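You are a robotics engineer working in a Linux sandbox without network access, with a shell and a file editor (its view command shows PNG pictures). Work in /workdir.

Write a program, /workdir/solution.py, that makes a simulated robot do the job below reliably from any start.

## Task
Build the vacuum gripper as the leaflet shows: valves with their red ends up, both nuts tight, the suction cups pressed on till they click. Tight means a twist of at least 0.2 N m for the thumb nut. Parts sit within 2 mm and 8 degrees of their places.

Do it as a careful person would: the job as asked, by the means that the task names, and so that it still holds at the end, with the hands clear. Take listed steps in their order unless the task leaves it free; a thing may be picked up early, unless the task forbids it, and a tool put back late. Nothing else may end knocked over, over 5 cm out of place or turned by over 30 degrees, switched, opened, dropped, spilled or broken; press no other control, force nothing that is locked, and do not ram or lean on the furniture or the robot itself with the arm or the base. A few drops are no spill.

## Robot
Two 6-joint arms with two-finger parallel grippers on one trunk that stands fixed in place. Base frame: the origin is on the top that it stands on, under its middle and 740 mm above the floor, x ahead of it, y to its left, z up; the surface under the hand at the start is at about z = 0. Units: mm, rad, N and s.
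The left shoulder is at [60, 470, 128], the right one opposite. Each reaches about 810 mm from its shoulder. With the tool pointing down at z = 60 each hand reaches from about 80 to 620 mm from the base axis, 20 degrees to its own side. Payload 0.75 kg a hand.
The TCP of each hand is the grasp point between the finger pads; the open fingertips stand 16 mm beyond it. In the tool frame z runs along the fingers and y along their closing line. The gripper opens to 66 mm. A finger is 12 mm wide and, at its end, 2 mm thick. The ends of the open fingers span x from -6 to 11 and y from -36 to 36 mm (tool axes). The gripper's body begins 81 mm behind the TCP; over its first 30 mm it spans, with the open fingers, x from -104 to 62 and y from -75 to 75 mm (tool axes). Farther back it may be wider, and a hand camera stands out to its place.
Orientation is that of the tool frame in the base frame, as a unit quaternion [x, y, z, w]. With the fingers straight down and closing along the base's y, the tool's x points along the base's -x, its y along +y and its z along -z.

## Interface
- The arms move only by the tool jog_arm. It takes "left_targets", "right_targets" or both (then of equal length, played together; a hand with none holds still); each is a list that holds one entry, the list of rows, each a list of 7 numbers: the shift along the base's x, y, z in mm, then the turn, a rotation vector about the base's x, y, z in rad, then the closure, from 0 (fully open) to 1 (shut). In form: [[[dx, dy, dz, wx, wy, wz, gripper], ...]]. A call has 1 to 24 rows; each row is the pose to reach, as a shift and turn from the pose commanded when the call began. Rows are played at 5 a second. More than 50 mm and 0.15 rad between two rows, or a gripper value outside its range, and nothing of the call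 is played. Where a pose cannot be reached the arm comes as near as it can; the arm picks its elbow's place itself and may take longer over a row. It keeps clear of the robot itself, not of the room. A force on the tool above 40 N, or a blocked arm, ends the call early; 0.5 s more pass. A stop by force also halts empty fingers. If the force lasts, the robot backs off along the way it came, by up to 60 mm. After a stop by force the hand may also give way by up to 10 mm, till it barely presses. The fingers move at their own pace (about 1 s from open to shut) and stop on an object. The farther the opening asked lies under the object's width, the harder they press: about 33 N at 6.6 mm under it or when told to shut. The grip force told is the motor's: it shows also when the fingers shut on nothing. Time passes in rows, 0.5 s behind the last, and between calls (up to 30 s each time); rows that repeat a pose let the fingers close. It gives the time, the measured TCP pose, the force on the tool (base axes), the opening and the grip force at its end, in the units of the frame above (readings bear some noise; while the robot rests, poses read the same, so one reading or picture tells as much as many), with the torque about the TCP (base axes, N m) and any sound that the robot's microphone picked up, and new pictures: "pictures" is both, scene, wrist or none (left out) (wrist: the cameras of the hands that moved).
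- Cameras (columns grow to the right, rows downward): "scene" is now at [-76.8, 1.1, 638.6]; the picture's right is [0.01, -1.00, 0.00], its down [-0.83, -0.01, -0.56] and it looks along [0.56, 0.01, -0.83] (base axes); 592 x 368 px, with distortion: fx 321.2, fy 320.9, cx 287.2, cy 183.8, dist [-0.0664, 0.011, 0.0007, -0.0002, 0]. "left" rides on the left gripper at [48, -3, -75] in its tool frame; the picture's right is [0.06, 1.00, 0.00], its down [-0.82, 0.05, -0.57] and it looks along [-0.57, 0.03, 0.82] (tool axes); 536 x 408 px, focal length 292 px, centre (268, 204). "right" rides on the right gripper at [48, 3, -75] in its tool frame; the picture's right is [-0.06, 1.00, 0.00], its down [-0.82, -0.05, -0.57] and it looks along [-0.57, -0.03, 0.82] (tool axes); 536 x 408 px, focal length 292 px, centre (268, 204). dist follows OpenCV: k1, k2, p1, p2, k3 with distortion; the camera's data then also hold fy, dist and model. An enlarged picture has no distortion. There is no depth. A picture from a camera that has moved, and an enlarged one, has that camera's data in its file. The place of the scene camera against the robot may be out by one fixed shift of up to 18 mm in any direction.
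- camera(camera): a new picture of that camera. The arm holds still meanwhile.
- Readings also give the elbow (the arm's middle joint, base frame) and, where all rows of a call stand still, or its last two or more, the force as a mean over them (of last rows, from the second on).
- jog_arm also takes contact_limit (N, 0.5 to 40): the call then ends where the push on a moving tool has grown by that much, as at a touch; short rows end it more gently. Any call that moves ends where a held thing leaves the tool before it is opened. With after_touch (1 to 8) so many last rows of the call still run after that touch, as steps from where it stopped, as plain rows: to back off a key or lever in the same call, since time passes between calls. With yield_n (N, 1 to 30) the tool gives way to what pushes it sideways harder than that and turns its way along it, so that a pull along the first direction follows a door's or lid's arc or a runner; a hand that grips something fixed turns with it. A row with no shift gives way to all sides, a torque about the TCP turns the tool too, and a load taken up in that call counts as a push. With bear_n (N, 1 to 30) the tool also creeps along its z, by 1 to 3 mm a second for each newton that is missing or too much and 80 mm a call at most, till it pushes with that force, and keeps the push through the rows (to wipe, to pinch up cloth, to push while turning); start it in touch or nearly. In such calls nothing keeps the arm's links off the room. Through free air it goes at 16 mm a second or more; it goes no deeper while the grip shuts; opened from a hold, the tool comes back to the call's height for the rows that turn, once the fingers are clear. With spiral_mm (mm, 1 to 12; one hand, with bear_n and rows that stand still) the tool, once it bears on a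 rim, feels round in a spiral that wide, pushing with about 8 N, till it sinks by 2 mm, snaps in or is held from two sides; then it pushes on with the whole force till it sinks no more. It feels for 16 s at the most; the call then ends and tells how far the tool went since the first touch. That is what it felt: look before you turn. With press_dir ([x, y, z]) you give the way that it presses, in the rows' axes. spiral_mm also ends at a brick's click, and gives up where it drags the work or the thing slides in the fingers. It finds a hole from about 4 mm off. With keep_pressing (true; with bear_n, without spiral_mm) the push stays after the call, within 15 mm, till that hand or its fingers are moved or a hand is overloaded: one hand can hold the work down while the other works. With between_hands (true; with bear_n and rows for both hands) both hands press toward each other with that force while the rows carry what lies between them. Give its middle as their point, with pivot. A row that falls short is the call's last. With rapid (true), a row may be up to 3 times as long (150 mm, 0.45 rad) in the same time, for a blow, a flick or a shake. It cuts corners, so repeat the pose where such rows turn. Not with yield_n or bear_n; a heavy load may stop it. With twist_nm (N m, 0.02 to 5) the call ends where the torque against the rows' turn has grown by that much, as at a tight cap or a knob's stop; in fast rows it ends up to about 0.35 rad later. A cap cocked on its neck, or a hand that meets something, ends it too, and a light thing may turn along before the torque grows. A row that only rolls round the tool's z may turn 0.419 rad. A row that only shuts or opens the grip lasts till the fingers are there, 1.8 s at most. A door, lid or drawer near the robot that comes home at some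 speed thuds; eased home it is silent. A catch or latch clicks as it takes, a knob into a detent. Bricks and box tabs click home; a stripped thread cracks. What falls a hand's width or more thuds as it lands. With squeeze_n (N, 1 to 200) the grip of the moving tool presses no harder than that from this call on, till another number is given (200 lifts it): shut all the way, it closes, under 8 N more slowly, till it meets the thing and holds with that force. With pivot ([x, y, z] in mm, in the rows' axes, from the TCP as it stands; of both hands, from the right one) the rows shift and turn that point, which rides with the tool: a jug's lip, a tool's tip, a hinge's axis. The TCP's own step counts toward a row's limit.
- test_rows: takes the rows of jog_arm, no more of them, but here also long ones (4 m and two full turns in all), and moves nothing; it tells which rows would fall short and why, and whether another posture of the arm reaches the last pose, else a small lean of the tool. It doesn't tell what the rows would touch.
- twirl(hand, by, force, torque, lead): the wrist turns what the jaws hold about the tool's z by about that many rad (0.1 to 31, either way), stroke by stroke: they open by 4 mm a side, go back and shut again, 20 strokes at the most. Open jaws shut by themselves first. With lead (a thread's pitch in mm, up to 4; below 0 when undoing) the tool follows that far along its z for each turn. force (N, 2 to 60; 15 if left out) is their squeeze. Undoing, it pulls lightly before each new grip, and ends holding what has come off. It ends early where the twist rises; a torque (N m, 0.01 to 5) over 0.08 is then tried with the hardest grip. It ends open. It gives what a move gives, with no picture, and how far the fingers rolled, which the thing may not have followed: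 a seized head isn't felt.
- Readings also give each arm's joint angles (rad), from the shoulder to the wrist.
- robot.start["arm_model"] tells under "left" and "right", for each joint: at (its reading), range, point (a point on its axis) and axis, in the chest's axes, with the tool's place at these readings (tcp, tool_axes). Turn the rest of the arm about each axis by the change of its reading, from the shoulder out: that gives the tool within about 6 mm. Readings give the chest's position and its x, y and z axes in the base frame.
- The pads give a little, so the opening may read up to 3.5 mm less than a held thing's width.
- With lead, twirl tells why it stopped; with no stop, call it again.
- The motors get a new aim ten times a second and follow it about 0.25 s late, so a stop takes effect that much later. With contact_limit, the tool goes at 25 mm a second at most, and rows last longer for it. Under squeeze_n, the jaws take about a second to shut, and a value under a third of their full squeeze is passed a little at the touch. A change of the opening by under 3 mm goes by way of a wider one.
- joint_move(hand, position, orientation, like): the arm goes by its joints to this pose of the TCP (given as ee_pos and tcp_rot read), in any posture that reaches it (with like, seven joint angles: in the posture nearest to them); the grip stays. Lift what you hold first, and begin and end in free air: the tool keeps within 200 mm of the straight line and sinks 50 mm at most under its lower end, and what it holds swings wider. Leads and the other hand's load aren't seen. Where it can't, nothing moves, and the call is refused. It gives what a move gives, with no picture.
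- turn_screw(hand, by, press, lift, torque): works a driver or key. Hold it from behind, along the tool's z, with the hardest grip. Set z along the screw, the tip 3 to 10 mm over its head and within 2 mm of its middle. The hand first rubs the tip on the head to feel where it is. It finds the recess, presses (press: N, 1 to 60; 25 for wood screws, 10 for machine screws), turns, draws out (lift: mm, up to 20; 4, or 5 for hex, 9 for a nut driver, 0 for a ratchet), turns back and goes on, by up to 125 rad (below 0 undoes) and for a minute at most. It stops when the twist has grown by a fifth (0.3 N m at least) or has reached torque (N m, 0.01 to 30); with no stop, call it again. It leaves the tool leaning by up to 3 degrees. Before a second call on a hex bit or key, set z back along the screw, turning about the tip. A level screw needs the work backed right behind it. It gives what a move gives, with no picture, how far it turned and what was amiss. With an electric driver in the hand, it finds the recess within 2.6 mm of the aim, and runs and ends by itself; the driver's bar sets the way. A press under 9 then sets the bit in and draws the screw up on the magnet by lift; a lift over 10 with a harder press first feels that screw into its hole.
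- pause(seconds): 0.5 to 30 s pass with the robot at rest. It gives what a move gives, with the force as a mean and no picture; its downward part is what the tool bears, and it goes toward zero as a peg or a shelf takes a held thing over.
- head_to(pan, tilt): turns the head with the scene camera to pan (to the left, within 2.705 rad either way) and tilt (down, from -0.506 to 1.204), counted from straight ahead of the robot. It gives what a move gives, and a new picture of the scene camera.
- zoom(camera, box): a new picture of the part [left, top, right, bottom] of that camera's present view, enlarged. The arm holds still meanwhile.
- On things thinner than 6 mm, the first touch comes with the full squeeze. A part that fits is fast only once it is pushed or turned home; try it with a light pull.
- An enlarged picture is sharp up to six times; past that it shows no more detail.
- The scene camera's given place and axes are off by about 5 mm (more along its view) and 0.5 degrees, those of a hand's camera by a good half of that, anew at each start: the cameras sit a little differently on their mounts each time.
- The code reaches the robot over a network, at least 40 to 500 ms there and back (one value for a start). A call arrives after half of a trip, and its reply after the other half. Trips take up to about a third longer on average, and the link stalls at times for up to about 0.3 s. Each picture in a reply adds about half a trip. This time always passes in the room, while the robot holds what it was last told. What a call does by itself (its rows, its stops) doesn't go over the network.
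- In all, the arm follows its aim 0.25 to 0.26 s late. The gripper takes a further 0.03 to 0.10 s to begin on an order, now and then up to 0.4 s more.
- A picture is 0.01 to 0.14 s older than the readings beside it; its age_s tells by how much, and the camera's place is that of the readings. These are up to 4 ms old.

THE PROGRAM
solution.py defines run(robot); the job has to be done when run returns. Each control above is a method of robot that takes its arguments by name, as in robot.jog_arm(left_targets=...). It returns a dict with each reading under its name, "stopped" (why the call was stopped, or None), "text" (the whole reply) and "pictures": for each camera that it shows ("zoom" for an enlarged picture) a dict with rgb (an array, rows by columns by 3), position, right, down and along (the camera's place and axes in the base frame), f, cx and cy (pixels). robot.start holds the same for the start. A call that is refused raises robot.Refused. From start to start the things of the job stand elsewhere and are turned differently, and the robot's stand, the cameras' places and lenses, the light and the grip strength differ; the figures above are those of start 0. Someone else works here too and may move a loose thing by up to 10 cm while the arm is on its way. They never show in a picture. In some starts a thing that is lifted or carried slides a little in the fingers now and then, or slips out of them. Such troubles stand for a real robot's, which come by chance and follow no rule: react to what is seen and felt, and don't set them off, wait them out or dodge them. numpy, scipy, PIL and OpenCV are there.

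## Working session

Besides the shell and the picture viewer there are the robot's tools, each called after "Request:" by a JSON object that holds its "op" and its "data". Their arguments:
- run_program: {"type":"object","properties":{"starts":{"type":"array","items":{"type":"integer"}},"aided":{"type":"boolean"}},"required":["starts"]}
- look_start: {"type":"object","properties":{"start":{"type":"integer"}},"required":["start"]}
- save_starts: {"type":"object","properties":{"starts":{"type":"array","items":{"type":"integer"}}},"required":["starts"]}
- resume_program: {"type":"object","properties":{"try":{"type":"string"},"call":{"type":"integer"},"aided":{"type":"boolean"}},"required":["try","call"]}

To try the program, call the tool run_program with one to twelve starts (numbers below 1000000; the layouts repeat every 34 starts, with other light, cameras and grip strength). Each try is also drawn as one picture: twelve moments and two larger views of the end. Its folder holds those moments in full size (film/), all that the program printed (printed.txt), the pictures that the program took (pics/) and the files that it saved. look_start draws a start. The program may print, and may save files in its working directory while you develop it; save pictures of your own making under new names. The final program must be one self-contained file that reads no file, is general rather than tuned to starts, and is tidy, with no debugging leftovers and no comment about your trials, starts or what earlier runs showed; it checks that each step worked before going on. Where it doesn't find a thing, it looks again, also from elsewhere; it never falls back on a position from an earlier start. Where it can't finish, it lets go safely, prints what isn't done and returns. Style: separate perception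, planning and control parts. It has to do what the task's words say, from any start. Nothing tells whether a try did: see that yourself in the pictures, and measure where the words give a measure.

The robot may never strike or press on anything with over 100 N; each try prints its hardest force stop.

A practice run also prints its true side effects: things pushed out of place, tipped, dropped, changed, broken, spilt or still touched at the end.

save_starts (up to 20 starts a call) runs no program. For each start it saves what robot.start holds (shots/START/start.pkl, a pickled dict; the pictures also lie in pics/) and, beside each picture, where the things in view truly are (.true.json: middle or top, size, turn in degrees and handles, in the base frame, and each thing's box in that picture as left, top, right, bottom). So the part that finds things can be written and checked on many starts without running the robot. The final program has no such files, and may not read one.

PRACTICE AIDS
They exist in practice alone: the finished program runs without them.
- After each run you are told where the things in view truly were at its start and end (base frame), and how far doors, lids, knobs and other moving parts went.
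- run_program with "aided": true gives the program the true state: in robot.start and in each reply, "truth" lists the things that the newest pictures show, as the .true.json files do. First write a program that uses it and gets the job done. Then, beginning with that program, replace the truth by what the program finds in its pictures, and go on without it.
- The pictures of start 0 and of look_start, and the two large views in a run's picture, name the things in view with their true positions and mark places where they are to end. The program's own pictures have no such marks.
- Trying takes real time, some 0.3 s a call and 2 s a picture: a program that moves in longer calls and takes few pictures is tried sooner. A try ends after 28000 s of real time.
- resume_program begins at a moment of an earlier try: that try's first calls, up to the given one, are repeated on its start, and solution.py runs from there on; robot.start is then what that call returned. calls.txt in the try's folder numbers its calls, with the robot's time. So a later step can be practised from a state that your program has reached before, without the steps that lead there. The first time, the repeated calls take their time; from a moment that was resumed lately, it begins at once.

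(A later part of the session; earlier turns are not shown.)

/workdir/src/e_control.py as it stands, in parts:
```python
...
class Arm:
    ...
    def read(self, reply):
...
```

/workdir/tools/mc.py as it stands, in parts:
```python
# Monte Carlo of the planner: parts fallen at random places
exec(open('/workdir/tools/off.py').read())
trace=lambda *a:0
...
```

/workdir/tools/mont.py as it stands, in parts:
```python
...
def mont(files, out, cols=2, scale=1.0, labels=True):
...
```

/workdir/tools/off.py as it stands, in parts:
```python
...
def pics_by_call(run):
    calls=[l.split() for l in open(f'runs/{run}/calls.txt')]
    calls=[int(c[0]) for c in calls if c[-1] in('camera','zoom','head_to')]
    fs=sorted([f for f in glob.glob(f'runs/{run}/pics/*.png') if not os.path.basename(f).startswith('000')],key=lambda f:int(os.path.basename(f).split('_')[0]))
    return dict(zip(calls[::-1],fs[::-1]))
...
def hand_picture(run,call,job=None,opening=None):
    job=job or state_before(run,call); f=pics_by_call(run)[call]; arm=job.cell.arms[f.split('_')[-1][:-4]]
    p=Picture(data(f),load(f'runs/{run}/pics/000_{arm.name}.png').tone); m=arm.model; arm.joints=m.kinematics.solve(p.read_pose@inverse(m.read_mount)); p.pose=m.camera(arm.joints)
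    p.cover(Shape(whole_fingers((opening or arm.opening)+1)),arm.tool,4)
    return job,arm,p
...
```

```bash
cd /workdir && cat src/e_control.py
```

```text
# ======================================================================================
# Control
# ======================================================================================

class Arm:
    """Moves one arm to true poses, making up for the friction and the sag of its joints."""
    MOST_ROWS = 24

    def __init__(self, robot, name):
        self.robot, self.name = robot, name
        start = robot.start
        self.kinematics = Kinematics(start["arm_model"][name], np.array(start[f"{name}_ee_pos"]))
        self.clicked = False
        self.read(start)
        self.command = self.kinematics.forward(self.joints)
        picture = Picture(start["pictures"][name])
        self.tone = picture.tone
        self.model = ArmModel(self.kinematics, inverse(self.command) @ picture.read_pose)
        self.slack = np.zeros(6)    # -1 to 1: how far each joint's friction is wound up
        self.closure = 0.0
        self.load = None
        self.parked = False

    def read(self, reply):
        joints = self.kinematics.from_reading(reply[f"{self.name}_joint angles"])
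        jacobian = self.kinematics.jacobian(joints)[:3]
        miss = reply[f"{self.name}_ee_pos"] - self.kinematics.forward(joints)[:3, 3]
        self.joints = joints + jacobian.T @ np.linalg.solve(jacobian @ jacobian.T + 1e5 * np.eye(3),
                                                            miss)
        self.opening = reply[f"{self.name}_gripper_width"]
        self.push = reply[f"{self.name}_ft_force"][2]
        self.twist = -self.kinematics.forward(joints)[:3, 2] @ reply[f"{self.name}_moment"]
        self.clicked |= any(line.startswith("heard") and ("snap" in line or "click" in line)
                            for line in reply.get("text", "").splitlines())
        self.reply = reply  # dev

    @property
    def tool(self):
        return self.model.tool(self.joints)

    def _sag_and_play(self, joints):
        load = self.kinematics.weight_torques(joints)
        return (-0.0022 * load * (0, 1, 1, 0, 0, 0),
                np.array([0.002, 0.004 + 0.0014 * abs(load[1]), 0.008, 0.0023, 0.003, 0.0023]))

    def _aim(self, joints, slack):
        """The pose to command so that the joints come to rest at the given readings."""
        sag, play = self._sag_and_play(joints)
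        return joints + sag + play * slack

    def jog(self, rows, **options):
        """Plays rows of shifts and turns from the commanded pose. Tells why it was stopped."""
        targets = [[*map(float, row), self.closure] for row in rows]
        reply = self.robot.jog_arm(**{f"{self.name}_targets": [targets]}, **options)
        self.read(reply)
        self.command = pose_of(self.command[:3, 3] + rows[-1][:3],
                               pose_of(turn=rows[-1][3:])[:3, :3] @ self.command[:3, :3])
        if reply["stopped"]:
            self.command, self.slack = self.kinematics.forward(self.joints), np.zeros(6)
        return reply["stopped"]

    def follow(self, path):
        """Goes along a list of joint readings."""
        aim = self._aim(self.joints, self.slack)
        self.command, self.parked = self.kinematics.forward(aim), False
        aims, joints, slack = [], self.joints, self.slack
        for point in path:
            slack = np.clip(slack + (point - joints) / 0.001, -1, 1)
            goal = self._aim(point, slack)
            step = difference(self.kinematics.forward(goal), self.kinematics.forward(aim))
            count = int(max(length(step[:3]) / 46, length(step[3:]) / 0.125)) + 1
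            aims += list(np.linspace(aim, goal, count + 1)[1:])
            aim, joints = goal, point
        for batch in np.array_split(aims, -(-len(aims) // self.MOST_ROWS)):
            stopped = self.jog([difference(self.kinematics.forward(aim), self.command)
                                for aim in batch])
            if stopped:
                raise Setback(f"the {self.name} arm was stopped: {stopped}")
        sag, play = self._sag_and_play(self.joints)
        self.slack = np.clip(0.5 * slack + 0.5 * (aim - sag - self.joints) / play, -1, 1)

    def move(self, goal, step=15.0):
        """Goes straight to a pose of the tool, by `step` mm a row."""
        self.follow(straight_path(self.model, self.tool, goal, step))

    def rise(self, height, step=15.0):
        self.move(shifted(self.tool, height * UP), step)

    def height_over(self, goal):
        return self.tool[2, 3] - goal[2, 3]

    def settle(self, goal, sideways=0.7, upward=1.5):
        """Corrects the tool's pose until it is near enough to the goal."""
        for _ in range(5):
            miss = difference(self.tool, goal)
            if length(miss[:2]) < sideways and abs(miss[2]) < upward and length(miss[3:]) < 0.008:
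                break
            self.move(goal, 8.0)

    def lower(self, goal, lowest, force, step=3.0):
        """Goes down over a pose in short moves, until it is `lowest` above it, something clicks,
        the fingers move or something holds it up against the force. Gives the height left."""
        self.clicked, stalls, opening = False, 0, self.opening
        height = self.height_over(goal)
        while (height > lowest and not self.clicked and abs(self.opening - opening) < 1.5
               and stalls < (1 if self.push > force else 5)):
            aim = max(height - step, lowest - 1.5)
            self.move(shifted(goal, aim * UP), step)
            stalls = stalls + 1 if self.height_over(goal) > (height + aim) / 2 else 0
            height = self.height_over(goal)
            trace("     lower", difference(self.tool, goal)[:3], self.reply[self.name + "_ft_force"], self.opening, stalls)
        return height

    def is_held_down(self):
        """Pulls up lightly. Tells whether what is in the hand is fast; if not, the hand rises."""
        start = self.tool
        for _ in range(3):
            before = self.tool
            self.rise(4.5, 4.5)
            trace("     pulled", self.height_over(before), self.push)
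            if self.push < -6 and self.height_over(before) < 2.7:
                return True
        return self.height_over(start) < 2

    def roll(self, angle, place, **options):
        """Rolls the hand fast about its own axis while it makes for a place. That shakes the
        joints free of their friction. Tells why it was stopped."""
        shift = self._resting_command() + place - self.tool[:3, 3] - self.command[:3, 3]
        count = int(abs(angle) / 0.4) + 1
        row = np.r_[shift, angle * self.command[:3, 2]]
        stopped = self.jog([row * k / count for k in range(1, count + 1)], **options)
        self.slack = np.zeros(6)
        if self.closure < 1 and not stopped:
            self.command[:3, 3] = self._resting_command()
        return stopped

    def _resting_command(self):
        return self.kinematics.forward(self._aim(self.joints, 0))[:3, 3]

    def set_opening(self, opening):
        """The fingers go to this opening with the next move."""
        self.closure = float(np.clip(1 - opening / FULL_OPENING, 0, 1))

    def open_to(self, opening):
        self.set_opening(opening)
        self.jog([np.zeros(6)])

    def grip(self, force, width):
        """Shuts the fingers. Tells whether they have met something of the given width."""
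        self.closure = 1.0
        self.jog([np.zeros(6)], squeeze_n=float(force))
        return -4.5 < self.opening - width < 2.0

    def look(self):
        """A picture of the hand's camera, with the fingers left out."""
        picture = Picture(self.robot.camera(camera=self.name)["pictures"][self.name], self.tone)
        picture.pose = self.model.camera(self.joints)
        picture.cover(Shape(whole_fingers(self.opening + 1)), self.tool,
                      22 if self.model.fingers_at is None else 4)
        return picture

    def hide_in(self, picture):
        """Leaves the arm out of a picture of another camera."""
        picture.cover(Shape(bulk=(*whole_fingers(self.opening), *HAND_BODY)), self.tool, 8)
        _, _, points = self.kinematics.links(self.joints)
        cube = block(0, 0, 80, 80, -40, 40)
        picture.cover(Shape(bulk=[np.r_[cube + points[k], cube + points[k + 1]] for k in (1, 2)]),
                      np.eye(4))


class Cell:
    """Takes the arms about the bench, and keeps the layout up to date with the cameras."""
    PARKING = 245.0, 0.2, 280.0     # of each hand: distance from its shoulder, bearing, height
    HEAD_POSES = (0.0, 1.0), (0.25, 0.95), (-0.25, 0.95)
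    CALIBRATION_VIEWS = ((0, 0.45, 130), (-1.5, 0.1, 110), (0, 0, 90), (1.5, 0, 90),
                         (0.7, -0.3, 110))      # yaw, tilt and distance from the housing

    def __init__(self, robot):
        self.robot = robot
        self.arms = {name: Arm(robot, name) for name in ("left", "right")}
        self.models = {name: arm.model for name, arm in self.arms.items()}
        self.layout = Layout(trunk_shape([arm.kinematics.shoulder for arm in self.arms.values()]))
        self.head_poses = list(self.HEAD_POSES)
        self.scene = None
        self.scene_correction = None
        self.mistaken = []      # sightings that a close look has not borne out

    # ---- moving about

    def travel(self, arm, goal):
        """Takes a hand to a pose, over everything in between, with the other one out of the way."""
        for other in self.arms.values():
            if other is not arm:
                self.park(other)
        change = difference(goal, arm.tool)
        if length(change[:2]) < 12 and length(change[3:]) < 0.15:
            arm.move(goal)
        else:
            self._cross(arm, goal)

    def park(self, arm):
        if not arm.parked:
            distance, bearing, height = self.PARKING
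            x, y, _ = arm.kinematics.shoulder
            bearing *= -np.sign(y)
            self._cross(arm, tool_down((x + distance * np.cos(bearing),
                                        y + distance * np.sin(bearing), height), bearing))
            arm.parked = True

    def _cross(self, arm, goal):
        points, step = hand_points(max(arm.opening, FULL_OPENING * (1 - arm.closure))), 40.0
        if arm.load:
            kind = arm.load.part.kind
            corners = kind.shape.corners[ConvexHull(kind.shape.corners).vertices]
            points = np.r_[points, carry(arm.load.held, surface_points(corners, 12.0))]
            step = 40.0 if kind in SMALL_KINDS else 25.0
        arm.follow(plan_route(arm.model, arm.joints, goal, points, self.layout.obstacles(), step))

    def view_of(self, point, height):
        """A hand camera's picture of a point from above; None if no hand gets there."""
        name, pose = plan_view(self.models, self.layout, point, height)
        if name is None:
            return None
        self.arms[name].set_opening(FULL_OPENING)
        self.travel(self.arms[name], pose)
        return self.arms[name].look()

    # ---- the scene camera

    def _zoom(self, box):
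        box = np.clip(box, 0, np.tile(self.scene.size, 2))
        reply = self.robot.zoom(camera="scene", box=box.tolist())
        return Picture(reply["pictures"]["zoom"], self.scene.tone)

    def _placed(self, picture):
        if self.scene_correction is not None:
            picture.pose = self.scene_correction @ picture.read_pose
        for arm in self.arms.values():
            arm.hide_in(picture)
        return picture

    def overview(self):
        """An enlarged picture of the whole bench, with the arms out of the way."""
        for arm in self.arms.values():
            self.park(arm)
        size = np.tile(self.scene.size, 2)
        return self._placed(stitched([self._zoom(size * (x, y, x + 0.44, y + 0.44))
                                      for x in (0.07, 0.47) for y in (0.13, 0.52)]))

    def close_up(self):
        """An enlarged picture of the assembly."""
        pixels = self.scene.pixel(carry(self.layout.assembly, block(0, 0, 270, 150, 0, 70)))
        return self._placed(self._zoom(np.r_[pixels.min(axis=0), pixels.max(axis=0)]))

    # ---- getting started

    def calibrate(self):
        """Shows the housing to all cameras, to learn where the hands and the cameras truly are.
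        Gives an overview."""
        layout = self.layout
        pan, tilt = self.head_poses[0]
        self.head_poses.append(self.head_poses.pop(0))
        self.scene = Picture(self.robot.head_to(pan=pan, tilt=tilt)["pictures"]["scene"])
        picture = self.overview()
        first = find_anywhere(picture, HOUSING, 0.0)
        if not is_sure(first):
            raise Setback("the housing isn't in view")
        layout.assembly = levelled(picture.pose @ first.view)
        layout.furniture = find_furniture(picture)
        self._calibrate_arms()
        picture = self.overview()
        pose = upright(*(picture.pose @ first.view)[:3, 3], yaw_of(layout.assembly))
        _, fit = fit_part(picture, HOUSING, pose, (12, 12, 12, 0.009, 0.009, 0.009), 8)
        trace("scene", difference(fit.view, first.view) * [1, 1, 1, 57, 57, 57], fit.matched, fit.visible)
        if not is_sure(fit) or length(difference(fit.view, first.view)[:2]) > 4:
            raise Setback("the housing has been moved")
        self.scene_correction = layout.assembly @ inverse(fit.view) @ inverse(picture.read_pose)
        for view in (picture, self.scene):
            view.pose = self.scene_correction @ view.read_pose
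        return picture

    def _calibrate_arms(self):
        layout, shots = self.layout, []
        middle = carry(layout.assembly, (0, 0, RIM_LEVEL))
        for arm in self.arms.values():
            outward = middle - arm.kinematics.shoulder
            for yaw, tilt, distance in self.CALIBRATION_VIEWS:
                pose = tool_down(middle, np.arctan2(outward[1], outward[0]) + yaw, tilt)
                self.travel(arm, pose @ pose_of((0, 0, -distance)))
                shots.append((arm, arm.joints, arm.look()))
        for extent in (60, 15):
            sightings = []
            for arm, joints, picture in shots:
                picture.pose = arm.model.camera(joints)
                fit = find_near(picture, HOUSING, layout.assembly, extent)
                if is_sure(fit, 150):
                    sightings.append((arm.model, joints, fit))
            layout.assembly = calibrate(list(self.models.values()), sightings, layout.assembly)
        for arm in self.arms.values():
            spots = [find_fingers(picture, arm.model, FULL_OPENING)
                     for owner, _, picture in shots if owner is arm]
            spots = [spot for spot in spots if spot is not None]
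            if not spots or sum(model is arm.model for model, _, _ in sightings) < 4:
                raise Setback(f"the {arm.name} hand's camera doesn't see clearly")
            arm.model.fingers_at = np.median(spots, axis=0)
            trace("errors", len(sightings), arm.model.errors * arm.model.LIKELY * np.r_[[57] * 6, [1e3] * 4, 1, 1, 1, [57] * 3], arm.model.finger_shift)

    # ---- finding things

    def survey(self):
        """Takes stock of the bench with the scene camera."""
        layout = self.layout
        picture = self.calibrate() if self.scene_correction is None else self.overview()
        layout.furniture, layout.loose = find_furniture(picture), []
        self._take_stock(picture, (GASKET, PLATE))
        self._find_assembly(without(picture, layout.loose + layout.exposed))
        layout.stands = find_stands(without(picture, layout.built + layout.loose, layout.furniture))
        self._take_stock(picture, SMALL_KINDS)
        trace("survey", " ".join("%s%s%d" % (p.kind.name[:3], "" if p.rest == "upright" else "(" + p.rest + ")", 100 * p.score) for p in layout.loose), len(layout.stands), len(layout.furniture))
        show("survey", picture, *[(p.kind.shape, picture.view_of(p.pose)) for p in layout.loose + layout.built])

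    def _take_stock(self, picture, kinds):
        layout = self.layout
        carried = [arm.load.part.kind for arm in self.arms.values() if arm.load]
        for kind in kinds:
            count = len(layout.open_seats(kind)) - carried.count(kind)
            found = find_parts(picture, kind, layout) if count else []
            if kind in SMALL_KINDS and sum(part.score > 0.62 for part in found) < count:
                found = find_parts(picture, kind, layout, raised=True)
            layout.loose += self._credible(found)[:count]

    def _credible(self, parts):
        """The sightings, which count less for each time that a close look hasn't borne them out."""
        for part in parts:
            part.score -= 0.2 * sum(map(part.is_near, self.mistaken))
        return sorted((part for part in parts if part.score > 0.4), key=lambda part: -part.score)

    def _find_assembly(self, picture):
        layout, top = self.layout, self.layout.top
        if any(length((part.pose - layout.assembly)[:2, 3]) < 90 for part in layout.loose):
            return
        fit = find_near(picture, top.kind, layout.assembly @ top.pose, 15)
        if not is_sure(fit):
            fit = find_anywhere(picture, top.kind, top.pose[2, 3])
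        if not is_sure(fit):
            raise Setback("the assembly isn't in view")
        pose = levelled(picture.pose @ fit.view)
        if top.kind is not HOUSING and abs(wrap(yaw_of(pose) - yaw_of(layout.assembly))) > np.pi / 2:
            pose = pose @ upright(0, 0, 0, np.pi)
        layout.assembly = pose

    def locate_assembly(self, picture, point):
        """Brings the assembly's pose up to date. Gives how far the picture shows a point on it
        to be from where it was expected."""
        layout, top = self.layout, self.layout.top
        picture = without(picture, layout.exposed)
        expected = layout.assembly @ top.pose
        pose, fit = fit_part(picture, top.kind, expected, (2, 2, 2, 0.008, 0.008, 0.012), 9)
        if fit.share < 0.8:
            other = find_near(picture, top.kind, expected, 15, spread=(4, 4, 2, 0.008, 0.008, 0.03))
            if other.matched > fit.matched:
                pose, fit = picture.pose @ other.view, other
        shift = carry(pose @ inverse(expected), point) - point
        trace("   assembly", shift, round(57 * wrap(yaw_of(pose) - yaw_of(expected)), 2), fit.matched, fit.visible)
        show("assembly", picture, (top.kind.shape, fit.view))
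        if fit.share < 0.55:
            raise Setback("the assembly isn't where it was")
        turn = turn_about(point, wrap(yaw_of(pose) - yaw_of(expected)) * UP)
        layout.assembly = shifted(turn @ layout.assembly, shift * (1, 1, 0))
        return shift

    def inspect(self, part, picture):
        """Brings the pose of a loose part up to date from a hand camera's picture."""
        layout = self.layout
        layout.loose.remove(part)
        found = picture and find_again(picture, part, layout)
        if not found:
            self.mistaken.append(part)
            raise Setback(f"the {part.kind.name} isn't where it was seen")
        layout.loose.append(found)
        return found

    def search(self, kind, near):
        """Looks for a kind of part with the hands' cameras, outward from a point."""
        spots = [np.array((x, y)) for x in (130, 320, 500) for y in (-400, -200, 0, 200, 400)]
        spots.sort(key=lambda spot: length(spot - near[:2]))
        for spot in [near, self.layout.assembly[:3, 3]] + spots:
            picture = self.view_of(spot, 150.0)
            found = find_parts(picture, kind, self.layout, raised=True) if picture else []
            found = [part for part in self._credible(found) if part.score > 0.55]
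            if found:
                self.layout.loose.append(found[0])
                return
        self.mistaken = []
        raise Setback(f"the {kind.name} is nowhere to be seen")
```

```bash
cd /workdir && cat src/f_job.py; cat tools/harness.py tools/exp_full.py tools/exp_drop.py tools/off.py
```

```text
class Assembler:
    """Carries out the leaflet's steps, and picks up the thread again after a setback."""
    MOST_SETBACKS = 8       # for one seat
    MOST_ACTIONS = 45       # for one seat
    MOST_TRIES = 5          # to seat a part in one hold
    FULL_TWIST = 0.3        # N m on a nut, beyond the wrist's friction
    LEAST_TWIST = 0.22
    NUT_OPENING = NUT.widths[0] + 11

    def __init__(self, robot):
        self.robot = robot
        self.cell = Cell(robot)
        self.layout = self.cell.layout
        self.in_doubt = True        # whether the layout has to be surveyed anew
        self.slack_nut = None       # the seat of a nut that is on its thread, but not yet tight
        self.last_seen = None       # where a part was when it was last at hand

    def run(self):
        progress, actions, setbacks = 0, 0, 0
        while self.undone() and actions < self.MOST_ACTIONS and setbacks < self.MOST_SETBACKS:
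            try:
                self.act()
            except (Setback, self.robot.Refused) as trouble:
                print(f"Setback: {trouble}")
                trace("SETBACK", trouble, [(t["name"], t["centre"], t["tilt"]) for t in NOW["truth"] or [] if t["tilt"] > 10])
                self.in_doubt, setbacks = True, setbacks + 1
            actions += 1
            if len(self.layout.filled) > progress:
                progress, actions, setbacks = len(self.layout.filled), 0, 0
            checkpoint(self)
        self.leave()
        print("Not done: " + ", ".join(self.undone()) if self.undone() else "The gripper is built.")

    def undone(self):
        return (["tightening a nut"] * (self.slack_nut is not None)
                + [seat.kind.name for seat in self.layout.open_seats()])

    def act(self):
        """Does the next thing that is due."""
        for arm in self.cell.arms.values():
            self.check_grip(arm)
        carrier = next((arm for arm in self.cell.arms.values() if arm.load), None)
        if self.in_doubt:
            self.cell.survey()
            self.in_doubt = False
        elif carrier:
            self.deliver(carrier)
        elif self.slack_nut:
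            self.screw_down(self.slack_nut)
        else:
            self.fetch(self.layout.open_seats()[0].kind)

    def leave(self):
        """Puts down what is still in a hand, and takes the hands away."""
        for arm in self.cell.arms.values():
            for _ in range(4):
                try:
                    self.check_grip(arm)
                    if arm.load:
                        arm.load.may_seat = False
                        self.deliver(arm)
                    else:
                        self.cell.park(arm)
                except (Setback, self.robot.Refused) as trouble:
                    print(f"Setback: {trouble}")

    def check_grip(self, arm):
        """Notices a part that has left the fingers or shifted in them, and opens empty fingers."""
        load = arm.load
        if load and arm.opening < 2.5:
            print(f"Setback: the {load.part.kind.name} has slipped out of the {arm.name} hand")
            trace("LOST", load.part.kind.name, arm.tool[:3, 3])
            arm.load, self.last_seen, self.in_doubt = None, arm.tool[:3, 3], True
        elif load and abs(arm.opening - load.opening) > 2.0:
            load.may_seat = False
        if arm.load is None and arm.closure == 1:
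            arm.open_to(arm.opening + 12)

    # ---- taking a part

    def fetch(self, kind):
        """Goes for a part of a kind. If it isn't as it was last seen, that is only noted."""
        cell, layout = self.cell, self.layout
        parts = [part for part in layout.loose if part.kind is kind]
        if not parts:
            return cell.search(kind, layout.assembly[:3, 3] if self.last_seen is None
                               else self.last_seen)
        for part in parts:
            if part.is_astray and not part.seen_closely:
                return self.look_at(part)
        plan = plan_next_pickup(cell.models, layout, kind)
        if plan is None:
            unsure = [part for part in parts if not part.seen_closely]
            if not unsure:
                raise Setback(f"no hand can take the {kind.name} where it is")
            return self.look_at(unsure[0])
        arm, self.last_seen = cell.arms[plan.arm], plan.part.middle
        trace("FETCH", kind.name, plan.arm, "tilt %.0f" % np.degrees(plan.hold.tilt), plan.hold.width, plan.gap, plan.part.rest, plan.part.middle.round(), "seat", plan.seat.pose[:2, 3])
        arm.set_opening(FULL_OPENING)
        cell.travel(arm, shifted(plan.source @ plan.hold.tool, HOVER * UP))
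        part = cell.inspect(plan.part, arm.look())
        source = min(like_poses(kind, part.pose),
                     key=lambda pose: length(difference(pose, plan.source)[3:]))
        change = difference(source, plan.source)
        trace("   seen", change * [1, 1, 1, 57, 57, 57], part.rest, part.score)
        if length(change[:3]) < 8 and length(change[3:]) < 0.25:
            self.take(arm, part, source, plan)

    def look_at(self, part):
        self.last_seen = part.middle
        height = part.middle[2] + (65 if part.kind in SMALL_KINDS else 110)
        self.cell.inspect(part, self.cell.view_of(part.middle, height))

    def take(self, arm, part, source, plan):
        kind, hold, goal = part.kind, plan.hold, source @ plan.hold.tool
        arm.set_opening(hold.width + 2 * plan.gap)
        arm.move(shifted(goal, 20 * UP))
        arm.settle(shifted(goal, 20 * UP), 1.5, 4.0)
        arm.move(goal, 8.0)
        arm.settle(goal, 1.0 if kind is NUT else 1.5, 1.2)
        x, _, z, _, turn, _ = difference(inverse(arm.tool) @ goal, np.eye(4))
        if arm.height_over(goal) > 4 or not arm.grip(kind.squeeze, hold.width):
            raise Setback(f"the fingers don't get hold of the {kind.name}")
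        trace("   gripped", arm.opening, np.array([x, z, turn * 57]))
        self.layout.loose.remove(part)
        held = pose_of((x, 0, z), (0, turn, 0)) @ inverse(hold.tool)
        arm.load = Load(Part(kind, source), plan.seat, goal, held, hold.width, arm.opening)
        from_seat = length((source - self.layout.assembly @ plan.seat.pose)[:2, 3]) < 8
        if kind not in SMALL_KINDS:
            arm.rise(30, 8.0)
            self.cell.locate_assembly(self.cell.close_up(), self.layout.assembly[:3, 3])
        elif kind is NUT and from_seat and arm.is_held_down():
            self.leave_on_thread(arm, plan.seat)
        elif kind in CUPS and from_seat and arm.is_held_down():
            self.let_go(arm)
            self.confirm(arm, plan.seat)

    # ---- putting it in its place

    def deliver(self, arm):
        """Takes the part in a hand to its seat or, if the hold won't do for that, to the bench.
        If the pictures there call for more than a small correction, that is only noted."""
        cell, layout, load = self.cell, self.layout, arm.load
        kind = load.part.kind
        load.tries += 1
        load.may_seat &= load.tries <= self.MOST_TRIES
        to_seat, target = plan_placing(cell.models, arm.name, layout, load, arm.joints[5])
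        seat = load.seat if to_seat else None
        planned = target @ inverse(load.held)
        trace("DELIVER", kind.name, "seat" if seat else "bench", target[:3, 3].round(), "lean %.0f" % np.degrees(lean_of(target)), "tool %.0f" % (180 - np.degrees(lean_of(planned))), load.tries)
        cell.travel(arm, shifted(planned, (seat.entry + 13 if seat else 25) * UP))
        picture = arm.look()
        held = find_held(picture, kind, arm.tool, load.held)
        load.held = load.held if held is None else held
        if arm.opening < 2.5:
            return
        if seat and kind in SMALL_KINDS:
            picture.cover(kind.shape, arm.tool @ load.held, 4)
            target = shifted(target, cell.locate_assembly(picture, target[:3, 3]))
        goal = target @ inverse(load.held)
        change = difference(goal, planned)
        if load.tries < 2 * self.MOST_TRIES and (length(change[:3]) > 5 or length(change[3:]) > 0.07):
            return
        if seat is None:
            self.put_down(arm, goal, target)
        elif kind is NUT:
            self.start_nut(arm, goal, seat)
        elif kind in CUPS:
            self.press_on(arm, goal, seat)
        elif kind in SMALL_KINDS:
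            self.insert(arm, goal, seat)
        else:
            self.lay_on(arm, target, seat)

    def let_go(self, arm):
        load, arm.load = arm.load, None
        self.last_seen = arm.tool[:3, 3]
        arm.open_to(max(load.width, arm.opening) + 2 * RELEASE_GAP)
        arm.rise(HOVER)

    def put_down(self, arm, goal, target):
        kind = arm.load.part.kind
        arm.settle(shifted(goal, 12 * UP), 2.0, 3.0)
        if arm.lower(goal, 0.0, 5.0) > 7 and arm.load.tries < 2 * self.MOST_TRIES:
            raise Setback(f"the {kind.name} meets something before it is down")
        self.let_go(arm)
        self.layout.loose.append(Part(kind, target))

    def insert(self, arm, goal, seat):
        """Lowers a cartridge or a valve into its pocket."""
        arm.settle(shifted(goal, (seat.entry + 4) * UP))
        if arm.lower(goal, 0.8, 10.0, 4.0) < seat.entry / 2:
            self.let_go(arm)
            self.confirm(arm, seat)

    def press_on(self, arm, goal, seat):
        """Presses a cup onto its nipple until it clicks."""
        arm.settle(shifted(goal, (seat.entry + 4) * UP))
        arm.lower(goal, -5.0, 18.0)
        if arm.clicked:
            self.let_go(arm)
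            self.confirm(arm, seat)

    def lay_on(self, arm, target, seat):
        """Lays the gasket or the plate over the studs, by the scene camera."""
        load = arm.load
        for _ in range(2):
            arm.settle(shifted(target @ inverse(load.held), (seat.entry + 5) * UP))
            pose = find_layer(self.cell.close_up(), seat.kind, arm.tool @ load.held)
            if pose is None:
                return
            load.held = inverse(arm.tool) @ pose
        goal = target @ inverse(load.held)
        arm.settle(shifted(goal, (seat.entry + 4) * UP))
        if arm.lower(goal, 0.8, 7.0, 4.0) < seat.entry / 2:
            self.let_go(arm)
            self.confirm(arm, seat)

    def confirm(self, arm, seat):
        """Counts a seat as filled once a picture shows its part in it."""
        pose = self.layout.assembly @ seat.pose
        if seat.kind in SMALL_KINDS:
            seated = shows_seated(arm.look(), seat, self.layout) or shows_seated(
                self.cell.view_of(pose[:3, 3], pose[2, 3] + 90), seat, self.layout)
        else:
            seated = shows_seated(self.cell.close_up(), seat, self.layout)
        trace("   seated", seated, truth_near(Part(seat.kind, pose)))
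        if not seated:
            raise Setback(f"the {seat.kind.name} isn't in its place")
        self.layout.filled.append(seat)
        self.in_doubt = seat.kind is PLATE      # the stands are in view now

    # ---- the nuts

    def stroke_at(self, arm, seat):
        stroke = plan_stroke(arm.model, self.layout, seat)
        if stroke is None:
            raise Setback("there is no room to turn a nut")
        return stroke

    def start_nut(self, arm, goal, seat):
        """Sets a nut on its stud and gives it its first turn under a light push. It is let go
        only if its thread has caught. Each further try aims a little to another side."""
        stroke, load = self.stroke_at(arm, seat), arm.load
        aside = 1.5 * about_z(2.4 * load.misses)[:, 0] * (load.misses > 1)
        goal = shifted(goal, aside)
        arm.settle(shifted(goal, (seat.entry + 4) * UP))
        height = arm.lower(goal, seat.entry - 5, 4.0, 2.0)
        trace("   nut set", difference(arm.tool, goal)[:3], arm.reply[arm.name + "_ft_force"], stroke.first, stroke.last)
        arm.roll(stroke.last - arm.joints[5], goal[:3, 3] + (height - 1.5) * UP)
        load.misses += 1
        if arm.is_held_down():
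            self.leave_on_thread(arm, seat)

    def leave_on_thread(self, arm, seat):
        arm.load, self.slack_nut = None, seat
        self.layout.filled.append(seat)
        arm.open_to(self.NUT_OPENING)

    def reach_nut(self, seat):
        """Gives an arm whose open fingers stand upright about the nut on a stud."""
        cell, centre = self.cell, nut_grip(self.layout, seat)
        arm = min(cell.arms.values(), key=lambda arm: length(arm.tool[:3, 3] - centre))
        if length((arm.tool[:3, 3] - centre)[:2]) > 12 or arm.tool[2, 3] > centre[2] + 20:
            arm = min(cell.arms.values(), key=lambda arm: (
                plan_stroke(arm.model, self.layout, seat) is None, remoteness(arm.model, centre)))
            arm.set_opening(self.NUT_OPENING)
            cell.travel(arm, shifted(self.stroke_at(arm, seat).tool, HOVER * UP))
            cell.locate_assembly(arm.look(), centre)
        goal = self.stroke_at(arm, seat).at(arm.joints[5])
        arm.move(shifted(goal, 3 * UP), 8.0)
        arm.settle(goal, 2.0, 3.5)
        return arm

    def screw_down(self, seat):
        """Runs a nut down in fast strokes with a light grip, then pulls it tight."""
        arm = self.reach_nut(seat)
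        stroke, centre = self.stroke_at(arm, seat), nut_grip(self.layout, seat)
        friction, turned, tight = [0.05], 0.0, False
        while turned < 65 and not tight:
            arm.roll(stroke.first - arm.joints[5], centre)
            trace("   back", arm.tool[:3, 3] - centre, "lean %.1f" % (180 - np.degrees(lean_of(arm.tool))))
            if length(arm.tool[:3, 3] - centre) > 4:
                arm.settle(stroke.tool, 2.0, 3.0)
            if not arm.grip(15, NUT.widths[0]):
                break
            stopped = arm.roll(stroke.last - arm.joints[5], centre - 2 * UP, twist_nm=0.12)
            turned += arm.joints[5] - stroke.first
            twist = arm.twist
            trace("   forth", arm.tool[:3, 3] - centre, "lean %.1f" % (180 - np.degrees(lean_of(arm.tool))), "turned %.1f twist %.2f" % (turned, twist), arm.reply[arm.name + "_ft_force"], arm.opening)
            arm.open_to(self.NUT_OPENING)
            if not stopped and twist < np.median(friction) + 0.12:
                friction.append(twist)
            else:
                tight = self.pull_tight(arm, seat, float(np.median(friction)))
                turned += 2.0
        arm.open_to(self.NUT_OPENING)
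        arm.rise(HOVER)
        self.slack_nut = None
        self.layout.filled.remove(seat)
        if not tight:
            raise Setback("a nut hasn't gone down its stud")
        self.confirm(arm, seat)

    def pull_tight(self, arm, seat, friction):
        """Tells whether a nut has become tight. Where the fingers slip before it has its full
        twist, they take it anew, and in the end a smaller margin will do."""
        best = 0.0
        for _ in range(3):
            best = max(best, self.pull(arm, seat, friction))
            if not 0.1 < best < self.FULL_TWIST:
                break
        return best > self.LEAST_TWIST

    def pull(self, arm, seat, friction):
        """Turns a nut in small steps with the hardest grip. Gives the twist that it has borne."""
        stroke = self.stroke_at(arm, seat)
        start = max(stroke.first, min(arm.joints[5], stroke.last - 1.6))
        arm.settle(stroke.at(start) @ pose_of((-PAD_MIDDLE / 2, 0, 0)), 1.0)
        arm.grip(200, NUT.widths[0])
        twists, borne = [0.0], [0.0]
        while (max(borne) < self.FULL_TWIST and np.argmax(borne) > len(borne) - 9
               and arm.joints[5] < stroke.last):
            if arm.jog([np.r_[0, 0, 0, 0.07 * arm.command[:3, 2]]]):
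                break
            twists.append(arm.twist - friction)
            borne.append(min(twists[-2:]))
            trace("      pull", arm.tool[:3, 3] - nut_grip(self.layout, seat), "%.3f" % arm.joints[5], arm.twist, arm.opening, arm.reply[arm.name + "_ft_force"])
        trace("   tighten", np.array(twists), friction)
        arm.open_to(self.NUT_OPENING)
        return max(borne)


def run(robot):
    Assembler(robot).run()


# ---- development harness
import os, pickle, time, traceback
np.set_printoptions(precision=2, suppress=True, linewidth=220)
LOG = open("log.txt", "w")
NOW = {"t": 0.0, "calls": 0, "truth": None, "pics": 0}


def trace(*what):
    print("%6.1f #%d" % (NOW["t"], NOW["calls"]), *[round(x, 2) if isinstance(x, float) else x for x in what], file=LOG, flush=True)


def show(name, picture, *things):
    im = picture.rgb.copy()
    for k, (shape, view) in enumerate(things):
        _, px, _ = projected_contour(picture, shape, view)
        for (u, v), ok in zip(px, picture.shows(px)):
            if ok:
                im[int(v), int(u)] = [(255, 255, 0), (0, 255, 0), (255, 0, 255)][k % 3]
    cv2.imwrite("o_%04d_%s.jpg" % (NOW["calls"], name.replace(" ", "_")), im[..., ::-1], [cv2.IMWRITE_JPEG_QUALITY, 92])


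class Counting:
    def __init__(self, robot):
        self._robot, self.start, self.Refused = robot, robot.start, robot.Refused

    def __getattr__(self, name):
        def call(**kw):
            r = getattr(self._robot, name)(**kw)
            NOW["calls"] += 1
            NOW["t"] = r.get("time_s", NOW["t"])
            NOW["truth"] = r.get("truth", NOW["truth"])
            extra = [l for l in r["text"].split("\n") if not l.startswith(("stops so far", "left_", "right_", "time_s", "chest", "head pan", "left joints", "right joints"))]
            if name not in ("camera", "zoom") and (extra or r["stopped"]):
                trace("   [%s]" % name, r["stopped"], " | ".join(extra)[:400])
            return r
        return call


Picture.__getstate__ = lambda s: {k: v for k, v in s.__dict__.items() if k not in ("rgb", "smooth", "shades", "covered")}
Picture.__copy__ = lambda s: (lambda p: (p.__dict__.update(s.__dict__), p)[1])(Picture.__new__(Picture))


class Saver(pickle.Pickler):
    def persistent_id(self, o):
        if isinstance(o, Counting): return "robot"
        if isinstance(o, Kind): return "kind:" + o.name
        if isinstance(o, Seat) and o in SEATS: return "seat:%d" % SEATS.index(o)
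        if isinstance(o, type) and o.__name__ in globals() and globals()[o.__name__] is o and o.__module__ == Part.__module__: return "class:" + o.__name__


def checkpoint(obj):
    with open("state_%d.pkl" % NOW["calls"], "wb") as f:
        Saver(f).dump((obj, NOW["calls"]))


def restore(path, robot):
    class Loader(pickle.Unpickler):
        def persistent_load(self, p):
            if p == "robot": return robot
            if p.startswith("seat:"): return SEATS[int(p[5:])]
            if p.startswith("class:"): return globals()[p[6:]]
            return next(k for k in globals().values() if isinstance(k, Kind) and k.name == p[5:])
    obj, NOW["calls"] = Loader(open(path, "rb")).load()
    return obj


def truth_near(part):
    c = part.middle
    t = min(NOW["truth"] or [], key=lambda t: length(np.array(t["centre"]) - c), default=None)
    return None if t is None else (t["name"][:9], (np.array(t["centre"]) - c).round(1).tolist(), t["tilt"])


def run(robot):
    job = Assembler(Counting(robot))
    try:
        job.run()
    except Exception:
        trace("CRASH", traceback.format_exc())
        raise
    trace("END", job.undone(), "cpu", time.process_time())


START = int(os.getcwd().split('start')[1])
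RUN = int(os.path.basename(os.getcwd()).split('_')[0])
RNG = np.random.default_rng(START + 1000 * RUN)
CHANCE = {EJECTOR: 0.4, FILTER: 0.4, VALVE: 0.6, GASKET: 0.45, PLATE: 0.45, NUT: 0.6, LARGE_CUP: 0.6, SMALL_CUP: 0.5}
DROPS = {k: int(RNG.integers(sum(s.kind is k for s in SEATS))) for k in CHANCE if RNG.random() < CHANCE[k]}
_follow = Arm.follow
JOB = []


def follow(self, path):
    load = self.load
    if load and load.tries == 1 and len(path) > 6 and load.part.kind in DROPS:
        kind = load.part.kind
        if sum(s.kind is kind for s in JOB[0].layout.filled) >= DROPS[kind]:
            del DROPS[kind]
            k = int(RNG.integers(max(2, len(path) // 4), len(path)))
            _follow(self, path[:k])
            at = self.tool[:3, 3]
            self.set_opening(self.opening + 14)
            _follow(self, path[k:k + 3])
            self.rise(25)
            self.closure = 1.0
            self.jog([np.zeros(6)])
            trace("DROPPED", kind.name, at.round(), k, len(path))
            raise Setback("test drop")
    _follow(self, path)


Arm.follow = follow


def run(robot):
    job = Assembler(Counting(robot))
    JOB.append(job)
    trace("DROPS", {k.name: n for k, n in DROPS.items()})
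    try:
        job.run()
    except Exception:
        trace("CRASH", traceback.format_exc())
        raise
    trace("END", job.undone(), "cpu", time.process_time())
import os; os.chdir('/workdir')
exec(open('tools/dev.py').read())
os.chdir('/tmp'); exec(open('/workdir/tools/harness.py').read()); os.chdir('/workdir')
trace=lambda *a:print(*a); SHOWN=[]
def show(name,p,*things):
    im=p.rgb.copy()
    for k,(sh,v) in enumerate(things): overlay(p,sh,v,[(255,255,0),(0,255,0),(255,0,255)][k%3],im)
    SHOWN.append(im)
def pics_by_call(run):
    calls=[l.split() for l in open(f'runs/{run}/calls.txt')]
    calls=[int(c[0]) for c in calls if c[-1] in('camera','zoom','head_to')]
    fs=sorted([f for f in glob.glob(f'runs/{run}/pics/*.png') if not os.path.basename(f).startswith('000')],key=lambda f:int(os.path.basename(f).split('_')[0]))
    return dict(zip(calls[::-1],fs[::-1]))
def state_before(run,call):
    n=max(k for k in (int(f.split('_')[-1][:-4]) for f in glob.glob(f'runs/{run}/state_*.pkl')) if k<call)
    return restore(f'runs/{run}/state_{n}.pkl',None)
def hand_picture(run,call,job=None,opening=None):
    job=job or state_before(run,call); f=pics_by_call(run)[call]; arm=job.cell.arms[f.split('_')[-1][:-4]]
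    p=Picture(data(f),load(f'runs/{run}/pics/000_{arm.name}.png').tone); m=arm.model; arm.joints=m.kinematics.solve(p.read_pose@inverse(m.read_mount)); p.pose=m.camera(arm.joints)
    p.cover(Shape(whole_fingers((opening or arm.opening)+1)),arm.tool,4)
    return job,arm,p
def scene_picture(run,call,job=None):
    job=job or state_before(run,call); p=Picture(data(pics_by_call(run)[call]),load(f'runs/{run}/pics/001_scene.png').tone); p.pose=job.cell.scene_correction@p.read_pose
    return job,p
D=np.array([1,1,1,57,57,57])
def survey_picture(run,call):
    job=restore(f'runs/{run}/state_{call}.pkl',None); P=pics_by_call(run); tone=load(f'runs/{run}/pics/001_scene.png').tone
    job.layout.trunk=trunk_shape([a.kinematics.shoulder for a in job.cell.arms.values()])
    return job,job.cell._placed(stitched([Picture(data(P[c]),tone) for c in range(call-3,call+1)]))
def first_call(run): return min(int(f.split('_')[-1][:-4]) for f in glob.glob(f'runs/{run}/state_*.pkl'))
```

```bash
cd /workdir && cat tools/ed.py tools/lg.sh tools/mont.py tools/dev.py; ls runs | tr '\n' ' '; df -h /workdir | tail -1; tools/lg.sh 027_start12 130 175 "" 200
```

```text
def sub(p, old, new, n=1):
    p='/workdir/src/'+p; s=open(p).read(); assert s.count(old)>=1, (p, old); open(p,'w').write(s.replace(old,new) if n==0 else s.replace(old,new,n))
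def btw(p, a, b, new):
    p='/workdir/src/'+p; s=open(p).read(); i=s.index(a); j=s.index(b,i) if b else len(s); open(p,'w').write(s[:i]+new+s[j:])
#!/bin/bash
# lg.sh run from to [grep -v pattern]
awk -v a=$2 -v b=$3 '{n=substr($2,2)+0} n>=a && n<=b' /workdir/runs/$1/log.txt | grep -v "${4:-lower\|back \|forth\|assembly\|refined\|pull \|in seat}" | sed 's/^ *[0-9.]* //; s/  */ /g' | cut -c1-${5:-170}
import sys, numpy as np
from PIL import Image, ImageDraw
def mont(files, out, cols=2, scale=1.0, labels=True):
    ims=[Image.open(f).convert('RGB') if isinstance(f,str) else Image.fromarray(f) for f in files]
    if scale!=1: ims=[i.resize((int(i.width*scale),int(i.height*scale)),Image.LANCZOS) for i in ims]
    w=max(i.width for i in ims); h=max(i.height for i in ims)
    rows=(len(ims)+cols-1)//cols
    M=Image.new('RGB',(w*cols,h*rows))
    d=ImageDraw.Draw(M)
    for k,i in enumerate(ims):
        M.paste(i,((k%cols)*w,(k//cols)*h))
        if labels and isinstance(files[k],str):
            p=files[k].split('/')
            d.text(((k%cols)*w+3,(k//cols)*h+3),(p[-3] if len(p)>2 else '')+' '+p[-1],fill=(255,255,0))
    M.save(out)
if __name__=='__main__':
    mont(sys.argv[4:], sys.argv[1], int(sys.argv[2]), float(sys.argv[3]))
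import sys,json,pickle,glob,time; sys.path.insert(0,'tools')
exec(''.join(open(f).read() for f in sorted(glob.glob('src/*.py'))))
trace=lambda *a:0; show=lambda *a:0
from PIL import Image
from mont import mont
np.set_printoptions(precision=2,suppress=True,linewidth=200)
def data(f):
    d=json.load(open(f.replace('.png','.json'))); d['rgb']=np.array(Image.open(f).convert('RGB')); return d
def load(f): return Picture(data(f))
def overlay(p,shape,view,col=(255,255,0),im=None,r=0):
    im=p.rgb.copy() if im is None else im
    _,px,n=projected_contour(p,shape,view)
    for (u,v),ok in zip(px,p.shows(px)):
        if ok: cv2.circle(im,(int(u),int(v)),r,col,-1)
    return im
def true_pose(t):
    y=np.radians(t['yaw']); P=upright(*t['centre'][:2],t['foot_top_z'][0],y)
    return P@pose_of((0,-10,0)) if t['name']=='gripper housing' else P
002_start0 003_start0 004_start1 004_start4 004_start6 005_start0 006_start0 007_start1 007_start12 007_start2 007_start6 007_start7 007_start9 008_start1 008_start6 009_start1 010_start1 011_start1 012_start1 013_start1 014_start1 015_start1 016_start1 017_start1 018_start1 019_start1 020_start1 021_start3 021_start5 022_start1 022_start3 022_start5 023_start0 023_start1 023_start2 023_start3 023_start4 023_start6 023_start7 023_start8 024_start1 025_start6 026_start10 026_start11 026_start12 026_start13 026_start14 026_start15 026_start16 026_start2 026_start4 026_start5 026_start6 026_start9 027_start0 027_start1 027_start10 027_start11 027_start12 027_start17 027_start18 027_start19 027_start3 027_start4 027_start7 027_start9 028_start0 /dev/vda        252G  3.5G   78G   5% /
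#131 seated True ('check val', [1.4, 0.6, 0.0], 0)
#131 FETCH valve right tilt 0 15 7.0 upright [215. 50. 11.] seat [ 68. -32.]
#134 seen [ 2.23 0.77 -1.17 0.05 -0.02 -0. ] upright 0.68
#139 gripped 13.7 [-0.15 0.28 0.01]
#139 DELIVER valve seat [330. -66. 6.] lean 0 tool 0 1
#141 held valve [-0.66 -0.18 0.61] [ 0. -25.48 0. ] 68 81
#141 DELIVER valve seat [330. -65. 6.] lean 0 tool 26 2
#143 held valve [-0.13 -0.01 0.27] [-0. 0.02 -0. ] 68 81
#156 seated False ('check val', [-2.4, 2.0, 4.0], 53)
#156 SETBACK the valve isn't in its place [('check valve', [328.0, -63.0, 21.0], 53)]
#161 stand [96.57 93.06] [ 204.83 -231.79 -0.01] 37 177
#161 survey gas98 cup98 lar94 lar93 lar91 lar90 sma78 sma75 thu86 thu79 val86 val86 val85 val(lying)68 1 4
#163 FETCH valve left tilt 0 15 7.0 upright [474. 238. 11.] seat [68. 32.]
#166 seen [-1.72 -0.73 -1.12 0.02 -0.06 0.01] upright 0.68
#169 gripped 13.7 [ 0.63 -0.13 0.02]
#169 DELIVER valve seat [313. -3. 6.] lean 0 tool 0 1
#171 held valve [ 0.69 -0.02 -0.6 ] [ 0.01 -0.91 -0. ] 38 47
```

```bash
cd /workdir && cat > /tmp/t1.py <<'E'
exec(open('/workdir/tools/off.py').read())
run='027_start12'
P=pics_by_call(run)
ims=[]
for c in (134,141,143,171):
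    job,arm,p=hand_picture(run,c,opening=13.7 if c!=134 else 66)
    ims.append(p.rgb[60:330,130:410].repeat(2,0).repeat(2,1))
mont(ims,'v/a.png',4,0.8)
E
python /tmp/t1.py; ls runs/027_start12/o_0141* runs/027_start12/o_0171*; python tools/mont.py v/b.png 3 1 runs/027_start12/o_0141_held* runs/027_start12/o_0143_held* runs/027_start12/o_0171_held*
```

```text
runs/027_start12/o_0141_assembly.jpg
runs/027_start12/o_0141_held_valve.jpg
runs/027_start12/o_0171_assembly.jpg
runs/027_start12/o_0171_held_valve.jpg
```

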